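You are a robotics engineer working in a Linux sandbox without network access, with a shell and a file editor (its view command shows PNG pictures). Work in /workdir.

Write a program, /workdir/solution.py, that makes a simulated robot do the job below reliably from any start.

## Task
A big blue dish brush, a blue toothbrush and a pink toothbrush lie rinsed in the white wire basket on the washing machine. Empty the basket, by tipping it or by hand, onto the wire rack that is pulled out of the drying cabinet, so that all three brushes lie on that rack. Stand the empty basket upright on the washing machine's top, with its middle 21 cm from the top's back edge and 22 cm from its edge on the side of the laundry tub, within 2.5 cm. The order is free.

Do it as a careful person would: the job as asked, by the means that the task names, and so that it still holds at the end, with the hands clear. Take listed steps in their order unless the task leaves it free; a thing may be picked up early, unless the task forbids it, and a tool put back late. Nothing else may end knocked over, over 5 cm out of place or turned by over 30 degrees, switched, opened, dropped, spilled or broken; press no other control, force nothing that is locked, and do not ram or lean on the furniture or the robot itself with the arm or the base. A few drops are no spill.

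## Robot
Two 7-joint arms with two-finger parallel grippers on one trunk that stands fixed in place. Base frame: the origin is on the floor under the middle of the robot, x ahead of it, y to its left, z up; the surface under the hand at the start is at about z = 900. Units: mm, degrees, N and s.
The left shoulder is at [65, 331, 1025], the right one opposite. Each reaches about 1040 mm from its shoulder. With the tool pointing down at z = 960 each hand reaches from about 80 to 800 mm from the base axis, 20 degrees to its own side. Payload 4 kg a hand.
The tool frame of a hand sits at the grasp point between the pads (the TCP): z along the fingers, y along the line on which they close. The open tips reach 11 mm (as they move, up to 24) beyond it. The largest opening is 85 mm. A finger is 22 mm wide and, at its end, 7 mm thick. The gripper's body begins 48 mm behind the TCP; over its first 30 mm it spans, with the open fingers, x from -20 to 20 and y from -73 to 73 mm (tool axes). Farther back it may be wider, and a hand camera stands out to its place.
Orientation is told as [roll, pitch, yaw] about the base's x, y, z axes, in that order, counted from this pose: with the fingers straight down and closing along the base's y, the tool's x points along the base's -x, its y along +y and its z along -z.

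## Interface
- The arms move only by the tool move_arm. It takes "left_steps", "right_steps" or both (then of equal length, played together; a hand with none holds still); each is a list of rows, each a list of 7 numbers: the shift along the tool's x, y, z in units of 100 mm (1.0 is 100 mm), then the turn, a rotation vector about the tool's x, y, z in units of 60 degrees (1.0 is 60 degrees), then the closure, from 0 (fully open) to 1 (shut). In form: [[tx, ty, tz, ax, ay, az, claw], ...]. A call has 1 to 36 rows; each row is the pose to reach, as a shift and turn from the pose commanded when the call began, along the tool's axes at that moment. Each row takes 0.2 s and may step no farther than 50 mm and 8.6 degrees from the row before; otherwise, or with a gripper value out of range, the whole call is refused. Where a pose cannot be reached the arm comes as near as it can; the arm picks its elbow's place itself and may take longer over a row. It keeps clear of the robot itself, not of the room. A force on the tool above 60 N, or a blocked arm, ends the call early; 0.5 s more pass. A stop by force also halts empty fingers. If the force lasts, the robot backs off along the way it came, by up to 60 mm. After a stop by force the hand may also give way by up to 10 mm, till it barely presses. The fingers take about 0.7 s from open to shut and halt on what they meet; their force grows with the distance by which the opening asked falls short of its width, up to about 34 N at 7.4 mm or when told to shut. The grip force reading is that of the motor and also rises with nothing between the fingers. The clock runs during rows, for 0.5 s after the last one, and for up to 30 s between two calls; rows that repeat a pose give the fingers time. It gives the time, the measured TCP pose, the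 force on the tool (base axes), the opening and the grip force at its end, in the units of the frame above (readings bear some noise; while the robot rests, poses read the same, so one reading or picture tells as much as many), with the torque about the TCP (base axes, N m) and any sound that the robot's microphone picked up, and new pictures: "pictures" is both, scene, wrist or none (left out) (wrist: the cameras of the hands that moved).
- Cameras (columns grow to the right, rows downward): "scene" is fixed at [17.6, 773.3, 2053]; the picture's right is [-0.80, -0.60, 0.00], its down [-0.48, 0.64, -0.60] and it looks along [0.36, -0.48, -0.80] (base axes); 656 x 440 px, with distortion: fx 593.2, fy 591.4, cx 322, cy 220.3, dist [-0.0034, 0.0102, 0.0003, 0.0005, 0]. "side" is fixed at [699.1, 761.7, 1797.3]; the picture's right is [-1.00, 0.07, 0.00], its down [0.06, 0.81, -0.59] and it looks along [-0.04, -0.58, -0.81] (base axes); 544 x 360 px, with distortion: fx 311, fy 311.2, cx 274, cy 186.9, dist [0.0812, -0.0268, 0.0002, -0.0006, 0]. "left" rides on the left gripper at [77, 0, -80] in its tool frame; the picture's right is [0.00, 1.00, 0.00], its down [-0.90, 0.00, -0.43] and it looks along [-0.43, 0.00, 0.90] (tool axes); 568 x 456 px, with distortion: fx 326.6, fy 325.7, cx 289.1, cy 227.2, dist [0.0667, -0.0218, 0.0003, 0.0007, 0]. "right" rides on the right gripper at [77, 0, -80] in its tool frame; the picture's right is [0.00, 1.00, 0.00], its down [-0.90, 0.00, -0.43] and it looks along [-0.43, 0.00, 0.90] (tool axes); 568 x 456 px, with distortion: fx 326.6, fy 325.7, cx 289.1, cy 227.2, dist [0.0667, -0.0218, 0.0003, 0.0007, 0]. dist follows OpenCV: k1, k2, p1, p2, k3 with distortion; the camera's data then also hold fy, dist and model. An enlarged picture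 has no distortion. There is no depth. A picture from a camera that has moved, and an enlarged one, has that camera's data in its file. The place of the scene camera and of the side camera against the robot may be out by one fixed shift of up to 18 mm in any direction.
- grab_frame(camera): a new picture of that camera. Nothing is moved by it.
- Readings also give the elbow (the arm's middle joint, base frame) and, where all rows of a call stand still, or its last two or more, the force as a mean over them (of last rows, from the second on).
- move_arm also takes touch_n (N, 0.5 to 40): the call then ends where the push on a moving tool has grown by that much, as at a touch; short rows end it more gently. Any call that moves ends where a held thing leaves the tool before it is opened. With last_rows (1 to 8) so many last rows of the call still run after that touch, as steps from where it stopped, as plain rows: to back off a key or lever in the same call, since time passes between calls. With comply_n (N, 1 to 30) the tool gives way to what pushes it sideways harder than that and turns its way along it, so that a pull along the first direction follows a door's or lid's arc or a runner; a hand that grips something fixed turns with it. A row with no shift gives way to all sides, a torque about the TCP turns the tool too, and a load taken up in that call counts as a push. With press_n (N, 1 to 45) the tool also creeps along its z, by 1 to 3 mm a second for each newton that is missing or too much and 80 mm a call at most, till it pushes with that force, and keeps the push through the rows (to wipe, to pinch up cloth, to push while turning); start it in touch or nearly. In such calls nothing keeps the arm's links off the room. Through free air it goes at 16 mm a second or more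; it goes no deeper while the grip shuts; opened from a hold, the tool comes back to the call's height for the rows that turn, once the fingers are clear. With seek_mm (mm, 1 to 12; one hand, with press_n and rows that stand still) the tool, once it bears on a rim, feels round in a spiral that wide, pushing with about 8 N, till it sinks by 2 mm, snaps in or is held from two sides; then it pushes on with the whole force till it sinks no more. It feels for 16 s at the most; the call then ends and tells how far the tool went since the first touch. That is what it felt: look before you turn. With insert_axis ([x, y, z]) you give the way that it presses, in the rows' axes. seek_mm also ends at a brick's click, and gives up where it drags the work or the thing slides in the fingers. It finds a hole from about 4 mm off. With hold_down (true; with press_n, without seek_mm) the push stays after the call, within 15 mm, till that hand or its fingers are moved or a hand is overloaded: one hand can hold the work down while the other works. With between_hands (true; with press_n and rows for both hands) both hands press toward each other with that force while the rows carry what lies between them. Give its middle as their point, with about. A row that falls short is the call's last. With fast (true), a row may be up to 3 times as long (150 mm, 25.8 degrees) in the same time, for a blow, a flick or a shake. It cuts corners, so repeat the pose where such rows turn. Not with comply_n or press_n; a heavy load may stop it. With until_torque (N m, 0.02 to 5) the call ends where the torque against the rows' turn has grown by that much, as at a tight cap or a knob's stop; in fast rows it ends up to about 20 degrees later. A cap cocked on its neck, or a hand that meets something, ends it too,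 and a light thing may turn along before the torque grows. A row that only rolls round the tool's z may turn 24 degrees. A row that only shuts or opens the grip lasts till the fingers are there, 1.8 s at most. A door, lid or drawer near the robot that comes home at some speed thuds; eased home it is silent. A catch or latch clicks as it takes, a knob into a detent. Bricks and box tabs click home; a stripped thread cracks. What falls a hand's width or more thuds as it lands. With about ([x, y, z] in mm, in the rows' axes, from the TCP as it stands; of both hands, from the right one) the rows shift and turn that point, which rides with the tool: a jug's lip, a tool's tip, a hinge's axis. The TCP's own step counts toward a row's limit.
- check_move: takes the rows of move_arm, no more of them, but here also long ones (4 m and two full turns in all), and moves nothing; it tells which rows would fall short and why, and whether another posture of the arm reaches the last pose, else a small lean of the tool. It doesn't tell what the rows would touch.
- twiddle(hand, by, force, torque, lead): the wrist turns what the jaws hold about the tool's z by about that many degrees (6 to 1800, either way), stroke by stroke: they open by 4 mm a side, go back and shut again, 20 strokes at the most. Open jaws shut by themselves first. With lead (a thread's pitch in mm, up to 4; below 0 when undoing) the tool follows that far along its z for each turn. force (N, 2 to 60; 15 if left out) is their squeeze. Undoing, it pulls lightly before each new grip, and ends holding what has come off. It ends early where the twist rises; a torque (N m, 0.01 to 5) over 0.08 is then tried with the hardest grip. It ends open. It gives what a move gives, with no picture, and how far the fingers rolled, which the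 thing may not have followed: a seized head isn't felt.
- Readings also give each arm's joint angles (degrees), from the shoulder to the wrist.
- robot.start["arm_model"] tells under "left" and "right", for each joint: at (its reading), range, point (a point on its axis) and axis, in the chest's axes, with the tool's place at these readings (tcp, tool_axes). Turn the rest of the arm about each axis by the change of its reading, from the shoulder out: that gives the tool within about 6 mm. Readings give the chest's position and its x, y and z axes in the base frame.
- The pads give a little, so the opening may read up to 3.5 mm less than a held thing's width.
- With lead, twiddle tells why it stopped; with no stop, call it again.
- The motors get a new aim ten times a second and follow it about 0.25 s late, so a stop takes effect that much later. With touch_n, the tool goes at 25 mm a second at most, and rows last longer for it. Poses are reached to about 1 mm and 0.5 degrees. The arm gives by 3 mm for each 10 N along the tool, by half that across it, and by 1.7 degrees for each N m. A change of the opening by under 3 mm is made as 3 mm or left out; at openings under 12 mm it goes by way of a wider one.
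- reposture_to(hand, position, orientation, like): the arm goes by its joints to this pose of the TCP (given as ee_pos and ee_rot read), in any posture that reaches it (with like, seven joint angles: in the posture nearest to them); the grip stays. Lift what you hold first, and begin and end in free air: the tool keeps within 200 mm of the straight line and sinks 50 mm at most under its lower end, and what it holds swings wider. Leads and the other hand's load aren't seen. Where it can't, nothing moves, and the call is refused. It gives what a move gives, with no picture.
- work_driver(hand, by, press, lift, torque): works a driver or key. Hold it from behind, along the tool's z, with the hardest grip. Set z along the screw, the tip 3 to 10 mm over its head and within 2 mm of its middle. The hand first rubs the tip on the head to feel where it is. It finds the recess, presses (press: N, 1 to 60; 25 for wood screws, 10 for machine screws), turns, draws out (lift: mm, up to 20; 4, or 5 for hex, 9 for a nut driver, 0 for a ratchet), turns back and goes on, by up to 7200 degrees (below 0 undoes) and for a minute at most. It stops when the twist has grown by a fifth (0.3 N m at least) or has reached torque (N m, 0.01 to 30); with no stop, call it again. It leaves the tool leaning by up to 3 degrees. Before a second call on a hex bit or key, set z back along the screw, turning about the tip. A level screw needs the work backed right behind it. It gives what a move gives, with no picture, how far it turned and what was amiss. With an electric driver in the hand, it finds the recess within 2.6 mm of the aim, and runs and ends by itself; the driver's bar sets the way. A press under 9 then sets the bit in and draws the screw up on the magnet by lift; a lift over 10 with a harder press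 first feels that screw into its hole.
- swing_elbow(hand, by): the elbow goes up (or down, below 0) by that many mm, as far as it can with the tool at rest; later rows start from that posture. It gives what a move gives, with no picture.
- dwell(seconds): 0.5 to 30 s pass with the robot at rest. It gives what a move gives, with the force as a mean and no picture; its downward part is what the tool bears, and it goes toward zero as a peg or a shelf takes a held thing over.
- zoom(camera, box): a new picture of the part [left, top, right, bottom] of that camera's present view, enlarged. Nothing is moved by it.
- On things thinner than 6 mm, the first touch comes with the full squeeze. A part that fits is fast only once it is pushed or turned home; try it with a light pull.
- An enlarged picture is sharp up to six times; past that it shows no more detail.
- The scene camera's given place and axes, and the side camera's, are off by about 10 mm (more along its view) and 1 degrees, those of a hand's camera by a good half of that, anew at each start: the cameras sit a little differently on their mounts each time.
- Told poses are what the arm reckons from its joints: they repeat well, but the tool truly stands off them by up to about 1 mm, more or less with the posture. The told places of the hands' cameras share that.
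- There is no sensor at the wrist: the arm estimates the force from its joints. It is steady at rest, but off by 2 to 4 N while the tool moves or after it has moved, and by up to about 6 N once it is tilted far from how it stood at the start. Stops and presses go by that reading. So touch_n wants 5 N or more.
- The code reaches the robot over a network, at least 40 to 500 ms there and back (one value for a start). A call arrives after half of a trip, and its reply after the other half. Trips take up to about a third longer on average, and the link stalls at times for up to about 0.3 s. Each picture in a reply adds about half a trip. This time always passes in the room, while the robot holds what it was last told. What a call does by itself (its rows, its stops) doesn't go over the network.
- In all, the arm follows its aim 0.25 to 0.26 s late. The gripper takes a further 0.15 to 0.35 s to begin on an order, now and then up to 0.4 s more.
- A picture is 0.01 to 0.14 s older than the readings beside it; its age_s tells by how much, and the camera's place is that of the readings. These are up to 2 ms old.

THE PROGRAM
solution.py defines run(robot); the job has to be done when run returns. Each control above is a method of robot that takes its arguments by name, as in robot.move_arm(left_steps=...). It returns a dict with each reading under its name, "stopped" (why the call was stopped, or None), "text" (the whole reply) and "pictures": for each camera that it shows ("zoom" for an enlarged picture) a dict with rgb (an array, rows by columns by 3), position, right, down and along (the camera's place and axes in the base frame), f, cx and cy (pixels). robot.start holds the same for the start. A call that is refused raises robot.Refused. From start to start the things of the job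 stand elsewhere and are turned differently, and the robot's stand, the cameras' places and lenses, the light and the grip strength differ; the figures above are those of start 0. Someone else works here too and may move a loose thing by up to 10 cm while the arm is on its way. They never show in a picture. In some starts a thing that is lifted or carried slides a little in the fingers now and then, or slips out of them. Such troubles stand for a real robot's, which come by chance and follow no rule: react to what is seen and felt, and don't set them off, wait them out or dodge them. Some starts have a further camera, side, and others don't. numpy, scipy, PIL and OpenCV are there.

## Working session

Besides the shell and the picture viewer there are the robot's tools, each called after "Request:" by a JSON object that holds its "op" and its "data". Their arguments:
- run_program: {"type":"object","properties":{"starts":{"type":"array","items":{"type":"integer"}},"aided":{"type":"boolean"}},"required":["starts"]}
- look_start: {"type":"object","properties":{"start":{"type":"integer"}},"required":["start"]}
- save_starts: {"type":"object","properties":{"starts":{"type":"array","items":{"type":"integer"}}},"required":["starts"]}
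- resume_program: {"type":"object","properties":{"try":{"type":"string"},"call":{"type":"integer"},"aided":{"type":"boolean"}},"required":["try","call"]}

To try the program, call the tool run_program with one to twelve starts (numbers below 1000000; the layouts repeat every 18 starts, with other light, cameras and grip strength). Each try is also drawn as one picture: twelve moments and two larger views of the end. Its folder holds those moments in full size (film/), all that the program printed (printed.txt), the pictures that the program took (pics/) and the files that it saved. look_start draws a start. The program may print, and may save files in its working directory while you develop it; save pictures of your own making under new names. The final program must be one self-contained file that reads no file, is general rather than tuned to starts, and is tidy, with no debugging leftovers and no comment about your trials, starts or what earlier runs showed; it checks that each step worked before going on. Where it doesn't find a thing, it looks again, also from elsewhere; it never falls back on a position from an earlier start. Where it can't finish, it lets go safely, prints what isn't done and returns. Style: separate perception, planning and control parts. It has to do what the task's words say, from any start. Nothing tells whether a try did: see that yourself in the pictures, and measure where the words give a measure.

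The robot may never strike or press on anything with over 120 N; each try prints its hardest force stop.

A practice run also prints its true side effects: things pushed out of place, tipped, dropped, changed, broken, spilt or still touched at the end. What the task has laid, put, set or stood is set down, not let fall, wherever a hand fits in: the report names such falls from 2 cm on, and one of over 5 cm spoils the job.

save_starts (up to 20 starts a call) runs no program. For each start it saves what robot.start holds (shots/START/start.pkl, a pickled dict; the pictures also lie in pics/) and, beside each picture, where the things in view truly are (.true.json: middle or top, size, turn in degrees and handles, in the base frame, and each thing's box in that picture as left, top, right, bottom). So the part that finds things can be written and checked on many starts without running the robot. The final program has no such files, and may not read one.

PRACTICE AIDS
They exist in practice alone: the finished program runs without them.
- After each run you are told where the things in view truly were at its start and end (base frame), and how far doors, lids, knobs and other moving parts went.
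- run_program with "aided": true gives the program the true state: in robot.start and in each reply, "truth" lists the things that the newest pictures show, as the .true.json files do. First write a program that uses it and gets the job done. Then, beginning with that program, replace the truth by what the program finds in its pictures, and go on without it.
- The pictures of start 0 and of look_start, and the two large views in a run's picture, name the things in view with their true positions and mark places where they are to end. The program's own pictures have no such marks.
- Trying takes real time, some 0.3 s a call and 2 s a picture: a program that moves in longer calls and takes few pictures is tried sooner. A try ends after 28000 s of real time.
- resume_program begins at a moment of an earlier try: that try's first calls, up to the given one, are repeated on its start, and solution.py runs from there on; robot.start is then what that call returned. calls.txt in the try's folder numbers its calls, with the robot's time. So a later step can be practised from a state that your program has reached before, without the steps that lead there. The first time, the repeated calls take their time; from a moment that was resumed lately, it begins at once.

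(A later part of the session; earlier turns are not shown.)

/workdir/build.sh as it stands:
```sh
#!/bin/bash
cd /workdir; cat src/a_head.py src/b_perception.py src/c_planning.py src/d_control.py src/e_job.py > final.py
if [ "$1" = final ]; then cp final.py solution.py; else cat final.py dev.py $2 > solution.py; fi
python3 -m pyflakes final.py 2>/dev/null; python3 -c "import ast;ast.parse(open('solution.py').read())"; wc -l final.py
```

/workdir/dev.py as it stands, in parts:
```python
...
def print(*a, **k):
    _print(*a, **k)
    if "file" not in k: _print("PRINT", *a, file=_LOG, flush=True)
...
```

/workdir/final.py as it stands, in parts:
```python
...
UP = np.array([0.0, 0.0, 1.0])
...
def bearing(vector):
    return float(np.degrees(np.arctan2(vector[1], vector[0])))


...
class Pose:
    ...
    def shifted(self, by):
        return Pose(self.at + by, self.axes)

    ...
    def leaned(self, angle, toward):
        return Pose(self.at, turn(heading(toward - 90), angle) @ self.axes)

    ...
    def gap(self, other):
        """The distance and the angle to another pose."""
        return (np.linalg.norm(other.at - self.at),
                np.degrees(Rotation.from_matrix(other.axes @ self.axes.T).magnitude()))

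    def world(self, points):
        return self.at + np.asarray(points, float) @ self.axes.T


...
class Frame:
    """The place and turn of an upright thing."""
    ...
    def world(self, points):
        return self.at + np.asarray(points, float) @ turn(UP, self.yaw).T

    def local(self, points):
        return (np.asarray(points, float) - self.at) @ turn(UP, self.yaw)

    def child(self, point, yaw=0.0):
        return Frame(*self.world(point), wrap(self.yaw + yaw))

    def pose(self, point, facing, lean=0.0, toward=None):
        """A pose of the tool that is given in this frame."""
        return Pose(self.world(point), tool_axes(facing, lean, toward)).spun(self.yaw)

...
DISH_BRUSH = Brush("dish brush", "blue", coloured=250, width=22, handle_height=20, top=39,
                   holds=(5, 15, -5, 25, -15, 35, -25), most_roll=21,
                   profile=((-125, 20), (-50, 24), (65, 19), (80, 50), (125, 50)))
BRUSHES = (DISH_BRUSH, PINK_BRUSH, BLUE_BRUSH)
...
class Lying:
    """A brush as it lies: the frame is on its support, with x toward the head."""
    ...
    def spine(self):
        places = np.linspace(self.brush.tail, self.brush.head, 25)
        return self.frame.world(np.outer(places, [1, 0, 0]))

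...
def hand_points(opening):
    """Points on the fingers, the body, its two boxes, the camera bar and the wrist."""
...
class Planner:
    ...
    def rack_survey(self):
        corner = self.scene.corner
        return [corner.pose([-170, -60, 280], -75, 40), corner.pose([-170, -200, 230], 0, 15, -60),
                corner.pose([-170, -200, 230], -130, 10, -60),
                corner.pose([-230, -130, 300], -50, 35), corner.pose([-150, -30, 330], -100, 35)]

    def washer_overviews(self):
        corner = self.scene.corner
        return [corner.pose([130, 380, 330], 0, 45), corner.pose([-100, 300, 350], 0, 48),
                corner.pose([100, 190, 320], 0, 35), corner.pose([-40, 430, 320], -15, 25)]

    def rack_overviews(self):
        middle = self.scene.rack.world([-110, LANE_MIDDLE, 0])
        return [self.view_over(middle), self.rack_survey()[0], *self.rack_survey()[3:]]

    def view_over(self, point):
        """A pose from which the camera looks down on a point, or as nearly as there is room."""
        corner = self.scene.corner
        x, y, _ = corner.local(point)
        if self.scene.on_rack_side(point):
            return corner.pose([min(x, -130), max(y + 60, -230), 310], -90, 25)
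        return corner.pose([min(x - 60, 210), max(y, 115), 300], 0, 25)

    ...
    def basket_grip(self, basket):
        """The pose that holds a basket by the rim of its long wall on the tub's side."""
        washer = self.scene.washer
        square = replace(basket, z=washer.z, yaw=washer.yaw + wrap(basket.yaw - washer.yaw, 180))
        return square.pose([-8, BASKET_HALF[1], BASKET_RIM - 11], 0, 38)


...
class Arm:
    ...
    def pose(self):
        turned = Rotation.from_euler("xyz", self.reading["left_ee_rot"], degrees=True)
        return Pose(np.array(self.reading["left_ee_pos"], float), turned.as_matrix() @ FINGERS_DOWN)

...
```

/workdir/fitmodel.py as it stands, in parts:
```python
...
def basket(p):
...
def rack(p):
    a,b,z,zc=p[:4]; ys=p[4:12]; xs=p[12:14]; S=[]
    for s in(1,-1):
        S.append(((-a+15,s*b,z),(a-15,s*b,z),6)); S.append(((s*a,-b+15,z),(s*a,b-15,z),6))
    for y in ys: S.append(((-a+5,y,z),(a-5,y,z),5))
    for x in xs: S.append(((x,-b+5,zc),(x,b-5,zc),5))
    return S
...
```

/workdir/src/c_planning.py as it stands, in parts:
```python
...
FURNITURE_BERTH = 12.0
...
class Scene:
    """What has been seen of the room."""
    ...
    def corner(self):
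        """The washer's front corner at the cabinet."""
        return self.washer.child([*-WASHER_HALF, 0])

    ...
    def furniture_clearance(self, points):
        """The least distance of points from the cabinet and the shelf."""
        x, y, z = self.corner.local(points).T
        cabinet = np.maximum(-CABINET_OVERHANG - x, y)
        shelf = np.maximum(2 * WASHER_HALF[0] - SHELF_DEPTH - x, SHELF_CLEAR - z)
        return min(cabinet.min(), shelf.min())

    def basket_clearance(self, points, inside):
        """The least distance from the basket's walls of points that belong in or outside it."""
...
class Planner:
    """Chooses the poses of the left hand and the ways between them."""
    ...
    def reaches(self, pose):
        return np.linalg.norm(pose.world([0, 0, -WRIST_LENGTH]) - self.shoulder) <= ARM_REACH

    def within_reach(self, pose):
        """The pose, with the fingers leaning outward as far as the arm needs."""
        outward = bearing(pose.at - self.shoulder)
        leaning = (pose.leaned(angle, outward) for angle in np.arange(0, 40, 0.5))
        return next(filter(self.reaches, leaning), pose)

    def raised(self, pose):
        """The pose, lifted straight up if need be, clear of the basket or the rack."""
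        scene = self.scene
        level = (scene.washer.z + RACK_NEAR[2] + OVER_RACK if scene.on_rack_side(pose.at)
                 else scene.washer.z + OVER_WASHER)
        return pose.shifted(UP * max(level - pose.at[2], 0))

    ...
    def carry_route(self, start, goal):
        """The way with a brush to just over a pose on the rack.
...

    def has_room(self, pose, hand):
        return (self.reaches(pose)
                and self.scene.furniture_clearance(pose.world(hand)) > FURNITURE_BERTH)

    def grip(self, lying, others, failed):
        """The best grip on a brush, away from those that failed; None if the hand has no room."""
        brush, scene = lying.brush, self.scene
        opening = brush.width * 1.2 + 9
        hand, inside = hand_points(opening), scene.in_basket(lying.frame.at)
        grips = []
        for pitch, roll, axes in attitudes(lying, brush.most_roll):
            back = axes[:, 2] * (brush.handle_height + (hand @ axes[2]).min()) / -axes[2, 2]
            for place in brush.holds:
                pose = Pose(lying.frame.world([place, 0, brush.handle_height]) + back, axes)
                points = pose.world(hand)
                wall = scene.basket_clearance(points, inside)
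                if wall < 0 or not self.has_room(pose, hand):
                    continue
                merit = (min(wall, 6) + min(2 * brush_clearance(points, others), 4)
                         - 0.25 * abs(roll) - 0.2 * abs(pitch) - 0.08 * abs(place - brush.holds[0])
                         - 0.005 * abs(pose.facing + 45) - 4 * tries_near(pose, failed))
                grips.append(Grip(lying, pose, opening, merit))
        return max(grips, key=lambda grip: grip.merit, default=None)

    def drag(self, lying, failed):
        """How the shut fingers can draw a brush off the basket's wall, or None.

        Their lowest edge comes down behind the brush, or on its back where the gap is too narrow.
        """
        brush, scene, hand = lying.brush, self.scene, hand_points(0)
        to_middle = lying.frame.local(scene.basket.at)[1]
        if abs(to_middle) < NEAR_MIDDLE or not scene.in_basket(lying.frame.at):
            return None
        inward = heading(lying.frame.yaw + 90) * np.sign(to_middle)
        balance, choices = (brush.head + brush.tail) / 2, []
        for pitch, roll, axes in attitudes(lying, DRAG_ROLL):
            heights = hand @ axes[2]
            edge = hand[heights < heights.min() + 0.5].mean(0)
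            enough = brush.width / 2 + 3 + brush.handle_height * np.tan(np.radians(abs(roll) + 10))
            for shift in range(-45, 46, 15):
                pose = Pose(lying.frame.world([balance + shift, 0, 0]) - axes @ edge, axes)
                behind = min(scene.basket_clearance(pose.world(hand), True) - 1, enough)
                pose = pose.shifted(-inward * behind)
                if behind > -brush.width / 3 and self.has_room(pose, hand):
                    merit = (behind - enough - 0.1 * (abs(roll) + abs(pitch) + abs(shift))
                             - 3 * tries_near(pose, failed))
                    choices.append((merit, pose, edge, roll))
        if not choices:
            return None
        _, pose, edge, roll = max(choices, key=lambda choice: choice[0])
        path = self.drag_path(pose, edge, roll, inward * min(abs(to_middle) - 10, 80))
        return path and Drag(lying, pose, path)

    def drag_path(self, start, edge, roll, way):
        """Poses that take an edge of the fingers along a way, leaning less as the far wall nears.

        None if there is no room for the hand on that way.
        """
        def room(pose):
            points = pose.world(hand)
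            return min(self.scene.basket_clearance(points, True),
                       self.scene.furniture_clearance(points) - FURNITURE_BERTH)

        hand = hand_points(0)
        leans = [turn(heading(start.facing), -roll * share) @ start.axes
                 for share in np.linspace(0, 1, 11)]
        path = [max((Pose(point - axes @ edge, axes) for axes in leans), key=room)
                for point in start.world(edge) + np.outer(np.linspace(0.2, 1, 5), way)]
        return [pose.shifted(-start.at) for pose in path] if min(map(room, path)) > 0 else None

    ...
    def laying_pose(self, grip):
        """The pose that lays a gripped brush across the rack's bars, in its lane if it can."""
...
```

```bash
cd /workdir && cat >> t21.py <<'EOF'
rng=np.random.default_rng(0)
for n in range(150):
    w=Frame(775+rng.uniform(-40,40),300+rng.uniform(-60,60),850,rng.uniform(-3,3))
    sc=Scene(w,w.child([-355,-585,51.5]),w.child([rng.uniform(-110,-30),rng.uniform(-80,40),0],rng.uniform(-12,12)))
    pl=Planner(sc,np.array([65.4,330.9,1024.9]))
    b=BRUSHES[n%3]
    ly=Lying(b,sc.basket.child([rng.uniform(-40,40),rng.uniform(-70,70),6],rng.uniform(-10,10)))
    g=pl.grip(ly,[],[])
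    if not g: continue
    if b is not DISH_BRUSH: sc.on_rack={DISH_BRUSH:Lying(DISH_BRUSH,sc.rack.child([-172,70,0],-90))}
    place=pl.laying_pose(g)
    route=pl.carry_route(g.pose,place)
    hand=hand_points(b.width); sp=(ly.spine()-g.pose.at)@g.pose.axes
    c=[(sc.furniture_clearance(p.world(hand)),sc.furniture_clearance(p.world(sp))) for p in route]
    if np.min(c)<18:
        k=int(np.argmin(np.min(c,1))); p=route[k]
        print(n,b.name,np.round(w.at),'start',np.round(sc.corner.local(g.pose.at)),'k',k,np.round(sc.corner.local(p.at)),np.round(p.axes[:,2],2),round(p.facing),np.round(c[k]))
EOF
python3 t21.py | tail -n +11; python3 - <<'EOF'
import json,glob
for f in sorted(glob.glob('/workdir/shots/*/pics/*scene.true.json'))[:20]:
    d=json.load(open(f)); 
    L=d if isinstance(d,list) else d.get('things',d)
    print(f.split('/')[3],[(t['name'][:10],[round(x) for x in t.get('middle',t.get('top',[]))]) for t in L if any(k in t['name'] for k in('washing','basket','rack'))])
EOF
```

```text
31.453703703703702 34
6 dish brush [762. 258. 850.] start [218. 206.  34.] k 24 [-183.   -7.  151.] [-0.25 -0.06 -0.97] -76 [ -2. 133.]
8 blue toothbrush [770. 355. 850.] start [244. 297.  29.] k 2 [244. 297. 145.] [ 0.09  0.   -1.  ] 17 [  8. 276.]
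9 dish brush [775. 304. 850.] start [241. 260.  36.] k 25 [-187.  -33.  129.] [-0.34 -0.1  -0.93] -74 [-29. 139.]
15 dish brush [768. 338. 850.] start [252. 308.  35.] k 1 [252. 308. 110.] [ 0.06  0.31 -0.95] -5 [  7. 299.]
18 dish brush [774. 357. 850.] start [224. 257.  29.] k 1 [224. 257. 106.] [ 0.  0. -1.] 7 [ 14. 244.]
24 dish brush [805. 297. 850.] start [207. 277.  36.] k 25 [-187.  -33.  129.] [-0.35 -0.09 -0.93] -75 [-29. 147.]
25 pink toothbrush [786. 300. 850.] start [224. 259.  29.] k 1 [224. 259. 106.] [ 0.03 -0.   -1.  ] 9 [ 18. 245.]
27 dish brush [774. 338. 850.] start [245. 305.  29.] k 1 [245. 305. 106.] [ 0.05  0.   -1.  ] -13 [ 12. 276.]
28 pink toothbrush [815. 334. 850.] start [197. 360.  33.] k 20 [-145.  112.  270.] [ 0.19 -0.06 -0.98] -49 [64. 18.]
36 dish brush [791. 279. 850.] start [255. 218.  34.] k 7 [217. 218. 312.] [ 0.33 -0.27 -0.91] -4 [ 18. 151.]
47 blue toothbrush [749. 309. 850.] start [236. 295.  29.] k 2 [236. 295. 145.] [ 0.  0. -1.] -7 [ -2. 280.]
49 pink toothbrush [751. 357. 850.] start [215. 286.  31.] k 2 [215. 286. 146.] [-0.01 -0.1  -0.99] -6 [ 15. 269.]
51 dish brush [805. 347. 850.] start [199. 255.  34.] k 24 [-183.   -7.  151.] [-0.25 -0.07 -0.97] -75 [ -2. 126.]
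52 pink toothbrush [775. 338. 850.] start [121. 325.  31.] k 18 [-145.  112.  269.] [ 0.08  0.07 -0.99] -48 [51. 18.]
56 blue toothbrush [736. 298. 850.] start [259. 332.  29.] k 2 [259. 332. 145.] [ 0.03  0.   -1.  ] 16 [-23. 311.]
58 pink toothbrush [746. 242. 850.] start [252. 289.  29.] k 2 [252. 289. 145.] [ 0.06 -0.01 -1.  ] 5 [  3. 282.]
63 dish brush [748. 337. 850.] start [183. 238.  33.] k 24 [-183.   -7.  151.] [-0.2  -0.05 -0.98] -77 [ 14. 129.]
72 dish brush [760. 285. 850.] start [241. 362.  36.] k 3 [241. 362. 185.] [ 0.1   0.34 -0.93] -16 [ 12. 315.]
84 dish brush [773. 279. 850.] start [282. 304.  37.] k 6 [257. 304. 286.] [ 0.37  0.32 -0.87] -13 [ 14. 184.]
93 dish brush [780. 263. 850.] start [219. 226.  37.] k 25 [-187.  -33.  130.] [-0.3  -0.11 -0.95] -77 [-14. 145.]
95 blue toothbrush [735. 316. 850.] start [234. 244.  29.] k 2 [234. 244. 145.] [ 0.  0. -1.] -14 [ -6. 217.]
97 pink toothbrush [737. 319. 850.] start [235. 351.  30.] k 2 [235. 351. 145.] [-0.    0.05 -1.  ] 4 [ -1. 345.]
101 blue toothbrush [758. 356. 850.] start [251. 233.  29.] k 1 [251. 233. 106.] [ 0.03 -0.   -1.  ] -2 [ 12. 227.]
108 dish brush [780. 333. 850.] start [214. 283.  29.] k 1 [214. 283. 106.] [ 0.  0. -1.] 20 [ 14. 241.]
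113 blue toothbrush [743. 356. 850.] start [257. 267.  29.] k 2 [257. 267. 145.] [ 0.04 -0.   -1.  ] -11 [-13. 241.]
114 dish brush [746. 254. 850.] start [245. 282.  29.] k 2 [245. 282. 144.] [ 0.03 -0.   -1.  ] 0 [  8. 281.]
117 dish brush [801. 292. 850.] start [170. 272.  37.] k 26 [-199.  -64.  131.] [-0.31 -0.24 -0.92] -76 [ -8. 159.]
118 pink toothbrush [805. 282. 850.] start [273. 306.  31.] k 7 [227. 306. 313.] [ 0.41 -0.04 -0.91] -8 [ 18. 151.]
122 blue toothbrush [761. 298. 850.] start [219. 195.  31.] k 2 [219. 195. 146.] [-0.01 -0.1  -0.99] -20 [  3. 151.]
123 dish brush [783. 258. 850.] start [260. 229.  34.] k 7 [220. 229. 312.] [ 0.31 -0.26 -0.91] -1 [ 15. 155.]
124 pink toothbrush [749. 299. 850.] start [231. 309.  31.] k 2 [231. 309. 146.] [-0.01  0.1  -0.99] 4 [  2. 304.]
126 dish brush [808. 242. 850.] start [149. 270.  35.] k 24 [-187.  -33.  129.] [-0.27 -0.13 -0.96] -74 [ -4. 135.]
127 pink toothbrush [790. 358. 850.] start [230. 262.  29.] k 1 [230. 262. 106.] [ 0.06 -0.   -1.  ] -18 [ 13. 218.]
129 dish brush [802. 274. 850.] start [275. 276.  31.] k 7 [227. 276. 312.] [ 0.41 -0.08 -0.91] 1 [ 18. 152.]
132 dish brush [784. 352. 850.] start [241. 213.  32.] k 1 [241. 213. 108.] [ 0.06 -0.16 -0.99] 9 [ 12. 185.]
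135 dish brush [775. 280. 850.] start [234. 259.  29.] k 1 [234. 259. 106.] [ 0.03 -0.   -1.  ] -15 [ 13. 229.]
138 dish brush [788. 304. 850.] start [143. 153.  38.] k 26 [-212.  -95.  131.] [-0.31 -0.3  -0.9 ] -77 [  9. 172.]
139 pink toothbrush [746. 335. 850.] start [140. 252.  34.] k 18 [-145.  112.  270.] [ 0.39 -0.19 -0.9 ] -42 [80. 17.]
141 dish brush [750. 324. 850.] start [242. 168.  36.] k 25 [-187.  -33.  129.] [-0.35 -0.07 -0.93] -79 [-29. 141.]
144 dish brush [781. 333. 850.] start [247. 349.  34.] k 1 [247. 349. 109.] [ 0.07  0.26 -0.96] -9 [ 13. 329.]
146 blue toothbrush [780. 276. 850.] start [131. 223.  32.] k 16 [-125.  128.  293.] [-0.03 -0.13 -0.99] -51 [55.  8.]
147 dish brush [747. 255. 850.] start [220. 175.  32.] k 2 [220. 175. 146.] [-0.02 -0.16 -0.99] -21 [ -3. 132.]
148 pink toothbrush [785. 306. 850.] start [223. 331.  29.] k 1 [223. 331. 106.] [ 0.02  0.   -1.  ] -8 [ 17. 315.]
0 [('top of the', [470, -285, 900]), ('freezer ba', []), ('washing ma', [825, 300, 850]), ('middle dry', []), ('washing ma', []), ('washing ma', []), ('washing ma', [])]
1 [('top of the', [420, -285, 900]), ('freezer ba', []), ('washing ma', [775, 300, 850]), ('middle dry', []), ('washing ma', []), ('washing ma', []), ('washing ma', []), ('washing ma', [])]
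10 [('top of the', [420, -235, 900]), ('freezer ba', []), ('washing ma', [775, 350, 850]), ('middle dry', []), ('washing ma', []), ('washing ma', []), ('washing ma', [])]
11 [('top of the', [420, -285, 900]), ('freezer ba', []), ('washing ma', [775, 300, 850]), ('middle dry', []), ('washing ma', []), ('washing ma', []), ('washing ma', []), ('washing ma', []), ('top drying', [])]
12 [('top of the', [420, -285, 900]), ('freezer ba', []), ('washing ma', [775, 300, 850]), ('middle dry', []), ('washing ma', []), ('washing ma', []), ('washing ma', []), ('washing ma', []), ('top drying', [])]
13 [('top of the', [420, -235, 900]), ('freezer ba', []), ('washing ma', [775, 350, 850]), ('middle dry', []), ('washing ma', []), ('washing ma', []), ('washing ma', []), ('washing ma', [])]
14 [('top of the', [470, -285, 900]), ('freezer ba', []), ('washing ma', [825, 300, 850]), ('middle dry', []), ('washing ma', []), ('washing ma', []), ('washing ma', []), ('washing ma', [])]
15 [('top of the', [420, -235, 900]), ('freezer ba', []), ('washing ma', [775, 350, 850]), ('middle dry', []), ('washing ma', []), ('washing ma', []), ('washing ma', [])]
16 [('top of the', [470, -235, 900]), ('freezer ba', []), ('washing ma', [825, 350, 850]), ('middle dry', [])]
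17 [('top of the', [420, -235, 900]), ('freezer ba', []), ('washing ma', [775, 350, 850]), ('middle dry', []), ('washing ma', []), ('washing ma', [])]
2 [('top of the', [420, -285, 900]), ('freezer ba', []), ('washing ma', [775, 300, 850]), ('middle dry', []), ('washing ma', [])]
3 [('top of the', [420, -335, 900]), ('freezer ba', []), ('washing ma', [775, 250, 850]), ('washing ma', []), ('middle dry', []), ('washing ma', []), ('washing ma', []), ('washing ma', [])]
4 [('top of the', [420, -335, 900]), ('freezer ba', []), ('washing ma', [775, 250, 850]), ('middle dry', []), ('washing ma', []), ('washing ma', []), ('washing ma', [])]
5 [('top of the', [470, -285, 900]), ('freezer ba', []), ('washing ma', [825, 300, 850]), ('middle dry', []), ('washing ma', []), ('washing ma', []), ('washing ma', [])]
6 [('top of the', [420, -285, 900]), ('freezer ba', []), ('washing ma', [775, 300, 850]), ('middle dry', []), ('washing ma', []), ('washing ma', []), ('washing ma', [])]
7 [('top of the', [420, -235, 900]), ('freezer ba', []), ('washing ma', [775, 350, 850]), ('middle dry', []), ('washing ma', []), ('washing ma', []), ('washing ma', []), ('washing ma', [])]
8 [('top of the', [420, -235, 900]), ('freezer ba', []), ('washing ma', [775, 350, 850]), ('middle dry', []), ('washing ma', []), ('washing ma', []), ('washing ma', []), ('washing ma', [])]
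9 [('top of the', [420, -235, 900]), ('freezer ba', []), ('washing ma', [775, 350, 850]), ('middle dry', []), ('washing ma', []), ('washing ma', []), ('washing ma', []), ('washing ma', [])]
```

```bash
cd /workdir && python3 - <<'EOF'
p='src/c_planning.py'; s=open(p).read()
old=s[s.index('    def within_reach(self, pose):'):s.index('    def raised(self, pose):')]
new='''    def has_room(self, pose, hand=SHUT_HAND):
        return (self.reaches(pose)
                and self.scene.furniture_clearance(pose.world(hand)) > FURNITURE_BERTH)

    def fitted(self, pose):
        """The pose, with the fingers leaning outward as far as reach and room call for."""
        outward = bearing(pose.at - self.shoulder)
        leaning = (pose.leaned(angle, outward) for angle in np.arange(0, 40, 0.5))
        return next(filter(self.has_room, leaning), pose)

'''
a=s.index('    def has_room(self, pose, hand):'); b=s.index('    def grip(self, lying, others, failed):')
s=s[:a]+s[b:]
s=s.replace(old,new).replace('within_reach','fitted')
s=s.replace("brush, scene, hand = lying.brush, self.scene, hand_points(0)","brush, scene, hand = lying.brush, self.scene, SHUT_HAND")
s=s.replace("""            points = pose.world(hand)
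            return min(self.scene.basket_clearance(points, True),""","""            points = pose.world(SHUT_HAND)
            return min(self.scene.basket_clearance(points, True),""")
s=s.replace("""        hand = hand_points(0)
        leans =""","""        leans =""")
open(p,'w').write(s)
p='src/a_head.py'; s=open(p).read()
s=s.rstrip('\n')+'\n\n\nSHUT_HAND = hand_points(0)\n\n\n'
open(p,'w').write(s)
EOF
./build.sh dev; grep -n "hand_points\|SHUT_HAND\|fitted" final.py; python3 t21.py; grep -n -B3 -A3 "^# Perception\|^# Planning\|^# Control\|^# The job" final.py | head -60
```

```text
1357 final.py
295:def hand_points(opening):
305:SHUT_HAND = hand_points(0)
749:    def has_room(self, pose, hand=SHUT_HAND):
753:    def fitted(self, pose):
767:        return [self.fitted(pose) for pose in in_steps(start, poses)]
826:        hand, inside = hand_points(opening), scene.in_basket(lying.frame.at)
847:        brush, scene, hand = lying.brush, self.scene, SHUT_HAND
877:            points = pose.world(SHUT_HAND)
905:        hand, held_at = hand_points(grip.opening), lying.frame.local(grip.pose.at)
917:        return self.fitted(max(choices, key=lambda choice: choice[0])[1])
hand furniture (12.1, 9)
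brush furniture dish brush (10.6, 117)
on brushes (30.1, 121)
brush above basket (119.6, 139)
brush above rack dish brush (17.2, 93)
-height over rack (-48.0, 0)
brush furniture blue toothbrush (8.3, 146)
brush above rack blue toothbrush (44.1, 107)
brush furniture pink toothbrush (16.8, 139)
brush above rack pink toothbrush (44.4, 76)
31.453703703703702 34
6 dish brush [762. 258. 850.] start [218. 206.  34.] k 24 [-183.   -7.  151.] [-0.21 -0.13 -0.97] -76 [ 13. 132.]
8 blue toothbrush [770. 355. 850.] start [244. 297.  29.] k 2 [244. 297. 145.] [ 0.1   0.   -0.99] 17 [ 14. 276.]
9 dish brush [775. 304. 850.] start [241. 260.  36.] k 24 [-183.   -7.  153.] [-0.31 -0.16 -0.94] -68 [ 12. 123.]
15 dish brush [768. 338. 850.] start [252. 308.  35.] k 1 [252. 308. 110.] [ 0.08  0.31 -0.95] -5 [ 13. 299.]
18 dish brush [774. 357. 850.] start [224. 257.  29.] k 1 [224. 257. 106.] [ 0.  0. -1.] 7 [ 14. 244.]
24 dish brush [805. 297. 850.] start [207. 277.  36.] k 27 [-216. -103.  129.] [-0.31 -0.14 -0.94] -79 [ 13. 182.]
25 pink toothbrush [786. 300. 850.] start [224. 259.  29.] k 1 [224. 259. 106.] [ 0.03 -0.   -1.  ] 9 [ 18. 245.]
27 dish brush [774. 338. 850.] start [245. 305.  29.] k 1 [245. 305. 106.] [ 0.09  0.   -1.  ] -13 [ 13. 276.]
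28 pink toothbrush [815. 334. 850.] start [197. 360.  33.] k 20 [-145.  112.  270.] [ 0.19 -0.06 -0.98] -49 [64. 18.]
36 dish brush [791. 279. 850.] start [255. 218.  34.] k 7 [217. 218. 312.] [ 0.33 -0.27 -0.91] -4 [ 18. 151.]
47 blue toothbrush [749. 309. 850.] start [236. 295.  29.] k 2 [236. 295. 145.] [ 0.04 -0.   -1.  ] -7 [ 12. 280.]
49 pink toothbrush [751. 357. 850.] start [215. 286.  31.] k 2 [215. 286. 146.] [-0.01 -0.1  -0.99] -6 [ 15. 269.]
51 dish brush [805. 347. 850.] start [199. 255.  34.] k 24 [-183.   -7.  151.] [-0.21 -0.11 -0.97] -75 [ 12. 125.]
52 pink toothbrush [775. 338. 850.] start [121. 325.  31.] k 18 [-145.  112.  269.] [ 0.08  0.07 -0.99] -48 [51. 18.]
56 blue toothbrush [736. 298. 850.] start [259. 332.  29.] k 3 [259. 332. 183.] [ 0.17  0.   -0.98] 16 [ 12. 290.]
58 pink toothbrush [746. 242. 850.] start [252. 289.  29.] k 1 [252. 289. 106.] [ 0.02 -0.   -1.  ] 5 [ 13. 282.]
63 dish brush [748. 337. 850.] start [183. 238.  33.] k 24 [-183.   -7.  151.] [-0.2  -0.05 -0.98] -77 [ 14. 129.]
72 dish brush [760. 285. 850.] start [241. 362.  36.] k 3 [241. 362. 185.] [ 0.1   0.34 -0.93] -16 [ 12. 315.]
84 dish brush [773. 279. 850.] start [282. 304.  37.] k 6 [257. 304. 286.] [ 0.37  0.32 -0.87] -13 [ 14. 184.]
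93 dish brush [780. 263. 850.] start [219. 226.  37.] k 26 [-197.  -68.  130.] [-0.25 -0.19 -0.95] -79 [ 13. 159.]
95 blue toothbrush [735. 316. 850.] start [234. 244.  29.] k 2 [234. 244. 145.] [ 0.06 -0.01 -1.  ] -14 [ 13. 216.]
97 pink toothbrush [737. 319. 850.] start [235. 351.  30.] k 2 [235. 351. 145.] [ 0.04  0.06 -1.  ] 4 [ 13. 344.]
101 blue toothbrush [758. 356. 850.] start [251. 233.  29.] k 1 [251. 233. 106.] [ 0.03 -0.   -1.  ] -2 [ 12. 227.]
108 dish brush [780. 333. 850.] start [214. 283.  29.] k 1 [214. 283. 106.] [ 0.  0. -1.] 20 [ 14. 241.]
113 blue toothbrush [743. 356. 850.] start [257. 267.  29.] k 6 [238. 267. 286.] [ 0.27 -0.   -0.96] -12 [ 12. 175.]
114 dish brush [746. 254. 850.] start [245. 282.  29.] k 2 [245. 282. 144.] [ 0.05 -0.01 -1.  ] 0 [ 13. 281.]
117 dish brush [801. 292. 850.] start [170. 272.  37.] k 18 [-125.  128.  295.] [-0.14 -0.37 -0.92] -43 [80. 11.]
118 pink toothbrush [805. 282. 850.] start [273. 306.  31.] k 7 [227. 306. 313.] [ 0.41 -0.04 -0.91] -8 [ 18. 151.]
122 blue toothbrush [761. 298. 850.] start [219. 195.  31.] k 2 [219. 195. 146.] [ 0.02 -0.11 -0.99] -20 [ 14. 151.]
123 dish brush [783. 258. 850.] start [260. 229.  34.] k 7 [220. 229. 312.] [ 0.31 -0.26 -0.91] -1 [ 15. 155.]
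124 pink toothbrush [749. 299. 850.] start [231. 309.  31.] k 2 [231. 309. 146.] [ 0.03  0.1  -0.99] 4 [ 13. 304.]
126 dish brush [808. 242. 850.] start [149. 270.  35.] k 25 [-200.  -71.  129.] [-0.26 -0.13 -0.96] -77 [ 12. 154.]
127 pink toothbrush [790. 358. 850.] start [230. 262.  29.] k 1 [230. 262. 106.] [ 0.06 -0.   -1.  ] -18 [ 13. 218.]
129 dish brush [802. 274. 850.] start [275. 276.  31.] k 7 [227. 276. 312.] [ 0.41 -0.08 -0.91] 1 [ 18. 152.]
132 dish brush [784. 352. 850.] start [241. 213.  32.] k 1 [241. 213. 108.] [ 0.06 -0.16 -0.99] 9 [ 12. 185.]
135 dish brush [775. 280. 850.] start [234. 259.  29.] k 1 [234. 259. 106.] [ 0.03 -0.   -1.  ] -15 [ 13. 229.]
138 dish brush [788. 304. 850.] start [143. 153.  38.] k 26 [-212.  -95.  131.] [-0.3  -0.32 -0.9 ] -77 [ 13. 172.]
139 pink toothbrush [746. 335. 850.] start [140. 252.  34.] k 18 [-145.  112.  270.] [ 0.39 -0.19 -0.9 ] -42 [80. 17.]
141 dish brush [750. 324. 850.] start [242. 168.  36.] k 28 [-224. -146.  129.] [-0.35 -0.03 -0.94] -88 [ 12. 195.]
144 dish brush [781. 333. 850.] start [247. 349.  34.] k 1 [247. 349. 109.] [ 0.07  0.26 -0.96] -9 [ 13. 329.]
146 blue toothbrush [780. 276. 850.] start [131. 223.  32.] k 16 [-125.  128.  293.] [-0.03 -0.13 -0.99] -51 [55.  8.]
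147 dish brush [747. 255. 850.] start [220. 175.  32.] k 2 [220. 175. 146.] [ 0.03 -0.17 -0.98] -21 [ 13. 132.]
148 pink toothbrush [785. 306. 850.] start [223. 331.  29.] k 1 [223. 331. 106.] [ 0.02  0.   -1.  ] -8 [ 17. 315.]
306-
307-
308-# ======================================================================================
309:# Perception
310-# ======================================================================================
311-
312-NO_OFFSET = np.zeros(6)
--
610-
611-
612-# ======================================================================================
613:# Planning
614-# ======================================================================================
615-
616-ARM_REACH = 706.0
--
924-
925-
926-# ======================================================================================
927:# Control
928-# ======================================================================================
929-
930-ROWS_PER_CALL = 36
--
1059-
1060-
1061-# ======================================================================================
1062:# The job
1063-# ======================================================================================
1064-
1065-BRUSH_TRIES = 14
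```

```bash
cd /workdir && cat > t22.py <<'EOF'
exec(open('final.py').read())
for wx,wy in ((775,250),(775,300),(775,350),(825,300),(825,350),(825,250)):
    w=Frame(wx,wy,850,0); sc=Scene(w,w.child([-355,-585,51.5]),w.child([-90,0,0]))
    pl=Planner(sc,np.array([65.4,330.9,1024.9]))
    P={f'rs{i}':p for i,p in enumerate(pl.rack_survey())}
    P|={f'wo{i}':p for i,p in enumerate(pl.washer_overviews())}
    P|={f'ro{i}':p for i,p in enumerate(pl.rack_overviews())}
    for k,pt in dict(goal=sc.goal,work=sc.working_place,back=w.child([120,0,0]),cab=w.child([-60,-150,0]),tub=w.child([0,170,0])).items():
        P['v'+k]=pl.view_over(pt.at); g=pl.basket_grip(pt); P['g'+k]=g; P['G'+k]=pl.raised(g); P['h'+k]=g.shifted(UP*60)
    out=[]
    for k,p in P.items():
        outward=bearing(p.at-pl.shoulder)
        r=next((a for a in np.arange(0,40,.5) if pl.reaches(p.leaned(a,outward))),None)
        f=p.gap(pl.fitted(p))[1]
        if r is None or r>0 or f>0.1 or not pl.has_room(p): out.append(f'{k}:{r}/{f:.1f}/c{sc.furniture_clearance(pl.fitted(p).world(SHUT_HAND)):.0f}')
    print(wx,wy,out)
EOF
python3 t22.py
```

```text
775 250 ['Gback:1.5/1.5/c17']
775 300 ['Gback:2.0/2.0/c18']
775 350 ['Gback:3.0/3.0/c20']
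825 300 ['Ggoal:3.0/3.0/c31', 'gback:2.5/2.5/c66', 'Gback:10.5/10.5/c40', 'hback:6.0/6.0/c56', 'vtub:1.0/1.0/c35']
825 350 ['Ggoal:5.5/5.5/c33', 'hgoal:1.0/1.0/c74', 'gback:3.5/3.5/c69', 'Gback:12.0/12.0/c41', 'hback:7.5/7.5/c62', 'vtub:3.0/3.0/c39', 'Gtub:1.5/1.5/c55']
825 250 ['Ggoal:1.5/1.5/c30', 'gback:1.5/1.5/c64', 'Gback:10.0/10.0/c39', 'hback:5.5/5.5/c54']
```

Request:
{"op": "run_program", "data": {"starts": [39,42,52,25,38,40], "aided": true}}

```text
start 39: the program ran to its end; ended at 317 s after 120 calls; force stops 0; side effects: none; picture: runs/031_start39/film.png
truly, at the start (base frame, mm): dish brush middle [688.0, 208.0, 876.0], turned 0.0 degrees; top of the middle drying rack top [420.0, -335.0, 900.0], turned -90.0 degrees; toothbrush middle [658.0, 143.0, 864.0], turned 0.0 degrees; toothbrush middle [728.0, 168.0, 864.0], turned 0.0 degrees; freezer basket middle [688.0, 173.0, 935.0], turned -90.0 degrees; washing machine top top [775.0, 250.0, 850.0], turned -90.0 degrees; middle drying rack middle [420.0, -335.0, 896.0], slid to 360.0 (shut 0.0, open 360.0); washing machine program dial middle [486.0, 255.0, 776.0], turned to 0.0 degrees (shut 0.0, open 315.0); washing machine start button middle [494.0, -5.0, 760.0], slid to -0.0 (shut 0.0, open 2.0); washing machine power button middle [494.0, 100.0, 760.0], slid to -0.0 (shut 0.0, open 2.0)
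truly, at the end (base frame, mm): dish brush middle [249.0, -264.0, 920.0], turned -90.0 degrees; top of the middle drying rack top [420.0, -335.0, 900.0], turned -90.0 degrees; toothbrush middle [321.0, -296.0, 908.0], turned -89.0 degrees; toothbrush middle [842.0, 234.0, 864.0], turned -1.0 degrees; freezer basket middle [836.0, 327.0, 935.0], turned -90.0 degrees; washing machine top top [775.0, 250.0, 850.0], turned -90.0 degrees; middle drying rack middle [420.0, -335.0, 896.0], slid to 360.0 (shut 0.0, open 360.0)
truly, parts that move: middle drying rack slides from 0 (shut) to 360 (open) mm: 360 at the start, 360 to 360 on the way, 360 at the end; washing machine program dial turns from 0 (shut) to 315 (open) degrees: 0 at the start, 0 to 0 on the way, 0 at the end; washing machine start button slides from 0 (shut) to 2 (open) mm: -0 at the start, -0 to -0 on the way, -0 at the end; washing machine power button slides from 0 (shut) to 2 (open) mm: -0 at the start, -0 to -0 on the way, -0 at the end; drying cabinet door turns from 0 (shut) to 86 (open) degrees: 86 at the start, 86 to 86 on the way, 86 at the end; washing machine soap drawer slides from 0 (shut) to 200 (open) mm: 0 at the start, 0 to 0 on the way, 0 at the end
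Trying again: the blue toothbrush is no longer where it was seen.
Trying again: what the hand held has left the fingers.
Trying again: what the hand held has left the fingers.
No further brush was found in the hand's reach.
Not done: the blue toothbrush is not on the rack.

start 42: the program ran to its end; ended at 418 s after 170 calls; force stops 0; side effects: none; picture: runs/031_start42/film.png
truly, at the start (base frame, mm): dish brush middle [713.0, 388.0, 876.0], turned 0.0 degrees; top of the middle drying rack top [420.0, -285.0, 900.0], turned -90.0 degrees; toothbrush middle [683.0, 323.0, 864.0], turned 0.0 degrees; toothbrush middle [753.0, 348.0, 864.0], turned 0.0 degrees; freezer basket middle [713.0, 353.0, 935.0], turned -90.0 degrees; washing machine top top [775.0, 300.0, 850.0], turned -90.0 degrees; middle drying rack middle [420.0, -285.0, 896.0], slid to 360.0 (shut 0.0, open 360.0); washing machine start button middle [494.0, 45.0, 760.0], slid to -0.0 (shut 0.0, open 2.0); washing machine power button middle [494.0, 150.0, 760.0], slid to -0.0 (shut 0.0, open 2.0); washing machine program dial middle [486.0, 305.0, 776.0], turned to 0.0 degrees (shut 0.0, open 315.0)
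truly, at the end (base frame, mm): dish brush middle [250.0, -195.0, 912.0], turned 91.0 degrees; top of the middle drying rack top [420.0, -285.0, 900.0], turned -90.0 degrees; toothbrush middle [319.0, -247.0, 908.0], turned -90.0 degrees; toothbrush middle [370.0, -247.0, 908.0], turned -90.0 degrees; freezer basket middle [837.0, 374.0, 935.0], turned -90.0 degrees; washing machine top top [775.0, 300.0, 850.0], turned -90.0 degrees; middle drying rack middle [420.0, -285.0, 896.0], slid to 360.0 (shut 0.0, open 360.0)
truly, parts that move: middle drying rack slides from 0 (shut) to 360 (open) mm: 360 at the start, 360 to 360 on the way, 360 at the end; washing machine start button slides from 0 (shut) to 2 (open) mm: -0 at the start, -0 to -0 on the way, -0 at the end; washing machine power button slides from 0 (shut) to 2 (open) mm: -0 at the start, -0 to -0 on the way, -0 at the end; washing machine program dial turns from 0 (shut) to 315 (open) degrees: 0 at the start, 0 to 0 on the way, 0 at the end; drying cabinet door turns from 0 (shut) to 86 (open) degrees: 86 at the start, 86 to 86 on the way, 86 at the end; washing machine soap drawer slides from 0 (shut) to 200 (open) mm: 0 at the start, 0 to 0 on the way, 0 at the end; washing machine drum turns from 0 (shut) to 120 (open) degrees: 0 at the start, 0 to 0 on the way, 0 at the end; cold tap turns from 0 (shut) to 85 (open) degrees: 0 at the start, 0 to 0 on the way, 0 at the end
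Trying again: what the hand held has left the fingers.
Trying again: the pink toothbrush is no longer where it was seen.
Trying again: what the hand held has left the fingers.
Trying again: what the hand held has left the fingers.
Done.

start 52: the program ran to its end; ended at 233 s after 86 calls; force stops 0; side effects: none; picture: runs/031_start52/film.png
truly, at the start (base frame, mm): dish brush middle [701.0, 220.0, 876.0], turned 0.0 degrees; top of the middle drying rack top [470.0, -235.0, 900.0], turned -90.0 degrees; toothbrush middle [671.0, 155.0, 864.0], turned 0.0 degrees; toothbrush middle [741.0, 180.0, 864.0], turned 0.0 degrees; freezer basket middle [701.0, 185.0, 935.0], turned -90.0 degrees; washing machine top top [825.0, 350.0, 850.0], turned -90.0 degrees; middle drying rack middle [470.0, -235.0, 896.0], slid to 360.0 (shut 0.0, open 360.0); washing machine power button middle [544.0, 200.0, 760.0], slid to -0.0 (shut 0.0, open 2.0); washing machine program dial middle [536.0, 355.0, 776.0], turned to 0.0 degrees (shut 0.0, open 315.0); washing machine start button middle [544.0, 95.0, 760.0], slid to -0.0 (shut 0.0, open 2.0); top drying rack middle [830.0, -235.0, 1296.0], slid to 0.0 (shut 0.0, open 360.0)
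truly, at the end (base frame, mm): dish brush middle [298.0, -165.0, 920.0], turned -90.0 degrees; top of the middle drying rack top [470.0, -235.0, 900.0], turned -90.0 degrees; toothbrush middle [369.0, -198.0, 908.0], turned -90.0 degrees; toothbrush middle [421.0, -198.0, 908.0], turned -90.0 degrees; freezer basket middle [885.0, 426.0, 935.0], turned -90.0 degrees; washing machine top top [825.0, 350.0, 850.0], turned -90.0 degrees; middle drying rack middle [470.0, -235.0, 896.0], slid to 360.0 (shut 0.0, open 360.0)
truly, parts that move: middle drying rack slides from 0 (shut) to 360 (open) mm: 360 at the start, 360 to 360 on the way, 360 at the end; washing machine power button slides from 0 (shut) to 2 (open) mm: -0 at the start, -0 to -0 on the way, -0 at the end; washing machine program dial turns from 0 (shut) to 315 (open) degrees: 0 at the start, 0 to 0 on the way, 0 at the end; washing machine start button slides from 0 (shut) to 2 (open) mm: -0 at the start, -0 to -0 on the way, -0 at the end; top drying rack slides from 0 (shut) to 360 (open) mm: 0 at the start, 0 to 0 on the way, 0 at the end; drying cabinet door turns from 0 (shut) to 86 (open) degrees: 86 at the start, 86 to 86 on the way, 86 at the end; washing machine soap drawer slides from 0 (shut) to 200 (open) mm: 0 at the start, 0 to 0 on the way, 0 at the end
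Done.

start 25: the program ran to its end; ended at 362 s after 154 calls; force stops 0; side effects: none; picture: runs/031_start25/film.png
truly, at the start (base frame, mm): dish brush middle [762.0, 422.0, 876.0], turned 0.0 degrees; top of the middle drying rack top [420.0, -235.0, 900.0], turned -90.0 degrees; toothbrush middle [732.0, 357.0, 864.0], turned 0.0 degrees; toothbrush middle [802.0, 382.0, 864.0], turned 0.0 degrees; freezer basket middle [762.0, 387.0, 935.0], turned -90.0 degrees; washing machine top top [775.0, 350.0, 850.0], turned -90.0 degrees; middle drying rack middle [420.0, -235.0, 896.0], slid to 360.0 (shut 0.0, open 360.0); washing machine start button middle [494.0, 95.0, 760.0], slid to -0.0 (shut 0.0, open 2.0); washing machine program dial middle [486.0, 355.0, 776.0], turned to 0.0 degrees (shut 0.0, open 315.0); washing machine power button middle [494.0, 200.0, 760.0], slid to -0.0 (shut 0.0, open 2.0)
truly, at the end (base frame, mm): dish brush middle [250.0, -165.0, 920.0], turned -89.0 degrees; top of the middle drying rack top [420.0, -235.0, 900.0], turned -90.0 degrees; toothbrush middle [316.0, -198.0, 908.0], turned -91.0 degrees; toothbrush middle [370.0, -199.0, 908.0], turned -91.0 degrees; freezer basket middle [842.0, 430.0, 935.0], turned -90.0 degrees; washing machine top top [775.0, 350.0, 850.0], turned -90.0 degrees; middle drying rack middle [420.0, -235.0, 896.0], slid to 359.9 (shut 0.0, open 360.0)
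truly, parts that move: middle drying rack slides from 0 (shut) to 360 (open) mm: 360 at the start, 359.9 to 360 on the way, 359.9 at the end; washing machine start button slides from 0 (shut) to 2 (open) mm: -0 at the start, -0 to -0 on the way, -0 at the end; washing machine program dial turns from 0 (shut) to 315 (open) degrees: 0 at the start, 0 to 0 on the way, 0 at the end; washing machine power button slides from 0 (shut) to 2 (open) mm: -0 at the start, -0 to -0 on the way, -0 at the end; drying cabinet door turns from 0 (shut) to 86 (open) degrees: 86 at the start, 86 to 86 on the way, 86 at the end; washing machine soap drawer slides from 0 (shut) to 200 (open) mm: 0 at the start, 0 to 0 on the way, 0 at the end
Trying again: the fingers shut to 0 mm at the pink toothbrush.
Trying again: what the hand held has left the fingers.
Trying again: what the hand held has left the fingers.
Trying again: what the hand held has left the fingers.
Done.

start 38: the program ran to its end; ended at 422 s after 142 calls; force stops 0; side effects: none; picture: runs/031_start38/film.png
truly, at the start (base frame, mm): dish brush middle [673.0, 237.0, 876.0], turned 0.0 degrees; top of the middle drying rack top [420.0, -285.0, 900.0], turned -90.0 degrees; toothbrush middle [643.0, 172.0, 864.0], turned 0.0 degrees; toothbrush middle [713.0, 197.0, 864.0], turned 0.0 degrees; freezer basket middle [673.0, 202.0, 935.0], turned -90.0 degrees; washing machine top top [775.0, 300.0, 850.0], turned -90.0 degrees; middle drying rack middle [420.0, -285.0, 896.0], slid to 360.0 (shut 0.0, open 360.0); washing machine start button middle [494.0, 45.0, 760.0], slid to -0.0 (shut 0.0, open 2.0); washing machine power button middle [494.0, 150.0, 760.0], slid to -0.0 (shut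 0.0, open 2.0); washing machine program dial middle [486.0, 305.0, 776.0], turned to 0.0 degrees (shut 0.0, open 315.0)
truly, at the end (base frame, mm): dish brush middle [254.0, -212.0, 920.0], turned -90.0 degrees; top of the middle drying rack top [420.0, -285.0, 900.0], turned -90.0 degrees; toothbrush middle [323.0, -247.0, 908.0], turned -91.0 degrees; toothbrush middle [373.0, -237.0, 908.0], turned -90.0 degrees; freezer basket middle [832.0, 377.0, 935.0], turned -90.0 degrees; washing machine top top [775.0, 300.0, 850.0], turned -90.0 degrees; middle drying rack middle [420.0, -285.0, 896.0], slid to 360.0 (shut 0.0, open 360.0)
truly, parts that move: middle drying rack slides from 0 (shut) to 360 (open) mm: 360 at the start, 360 to 360 on the way, 360 at the end; washing machine start button slides from 0 (shut) to 2 (open) mm: -0 at the start, -0 to -0 on the way, -0 at the end; washing machine power button slides from 0 (shut) to 2 (open) mm: -0 at the start, -0 to -0 on the way, -0 at the end; washing machine program dial turns from 0 (shut) to 315 (open) degrees: 0 at the start, 0 to 0 on the way, 0 at the end; drying cabinet door turns from 0 (shut) to 86 (open) degrees: 86 at the start, 86 to 86 on the way, 86 at the end; washing machine soap drawer slides from 0 (shut) to 200 (open) mm: 0 at the start, 0 to 0 on the way, 0 at the end
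Trying again: the pink toothbrush is no longer where it was seen.
Trying again: the hand fell short by 514 mm and 103 degrees.
Getting clear: what the hand held has left the fingers.
Done.

start 40: the program ran to its end; ended at 237 s after 85 calls; force stops 0; side effects: none; picture: runs/031_start40/film.png
truly, at the start (base frame, mm): dish brush middle [715.0, 254.0, 876.0], turned 0.0 degrees; top of the middle drying rack top [420.0, -335.0, 900.0], turned -90.0 degrees; toothbrush middle [685.0, 189.0, 864.0], turned 0.0 degrees; toothbrush middle [755.0, 214.0, 864.0], turned 0.0 degrees; freezer basket middle [715.0, 219.0, 935.0], turned -90.0 degrees; washing machine top top [775.0, 250.0, 850.0], turned -90.0 degrees; middle drying rack middle [420.0, -335.0, 896.0], slid to 360.0 (shut 0.0, open 360.0); washing machine start button middle [494.0, -5.0, 760.0], slid to -0.0 (shut 0.0, open 2.0); washing machine program dial middle [486.0, 255.0, 776.0], turned to 0.0 degrees (shut 0.0, open 315.0); washing machine power button middle [494.0, 100.0, 760.0], slid to -0.0 (shut 0.0, open 2.0)
truly, at the end (base frame, mm): dish brush middle [253.0, -265.0, 920.0], turned -89.0 degrees; top of the middle drying rack top [420.0, -335.0, 900.0], turned -90.0 degrees; toothbrush middle [323.0, -297.0, 908.0], turned -90.0 degrees; toothbrush middle [371.0, -298.0, 908.0], turned -91.0 degrees; freezer basket middle [837.0, 327.0, 935.0], turned -90.0 degrees; washing machine top top [775.0, 250.0, 850.0], turned -90.0 degrees; middle drying rack middle [420.0, -335.0, 896.0], slid to 360.0 (shut 0.0, open 360.0)
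truly, parts that move: middle drying rack slides from 0 (shut) to 360 (open) mm: 360 at the start, 360 to 360 on the way, 360 at the end; washing machine start button slides from 0 (shut) to 2 (open) mm: -0 at the start, -0 to -0 on the way, -0 at the end; washing machine program dial turns from 0 (shut) to 315 (open) degrees: 0 at the start, 0 to 0 on the way, 0 at the end; washing machine power button slides from 0 (shut) to 2 (open) mm: -0 at the start, -0 to -0 on the way, -0 at the end; drying cabinet door turns from 0 (shut) to 86 (open) degrees: 86 at the start, 86 to 86 on the way, 86 at the end; washing machine soap drawer slides from 0 (shut) to 200 (open) mm: 0 at the start, 0 to 0 on the way, 0 at the end
Done.
```

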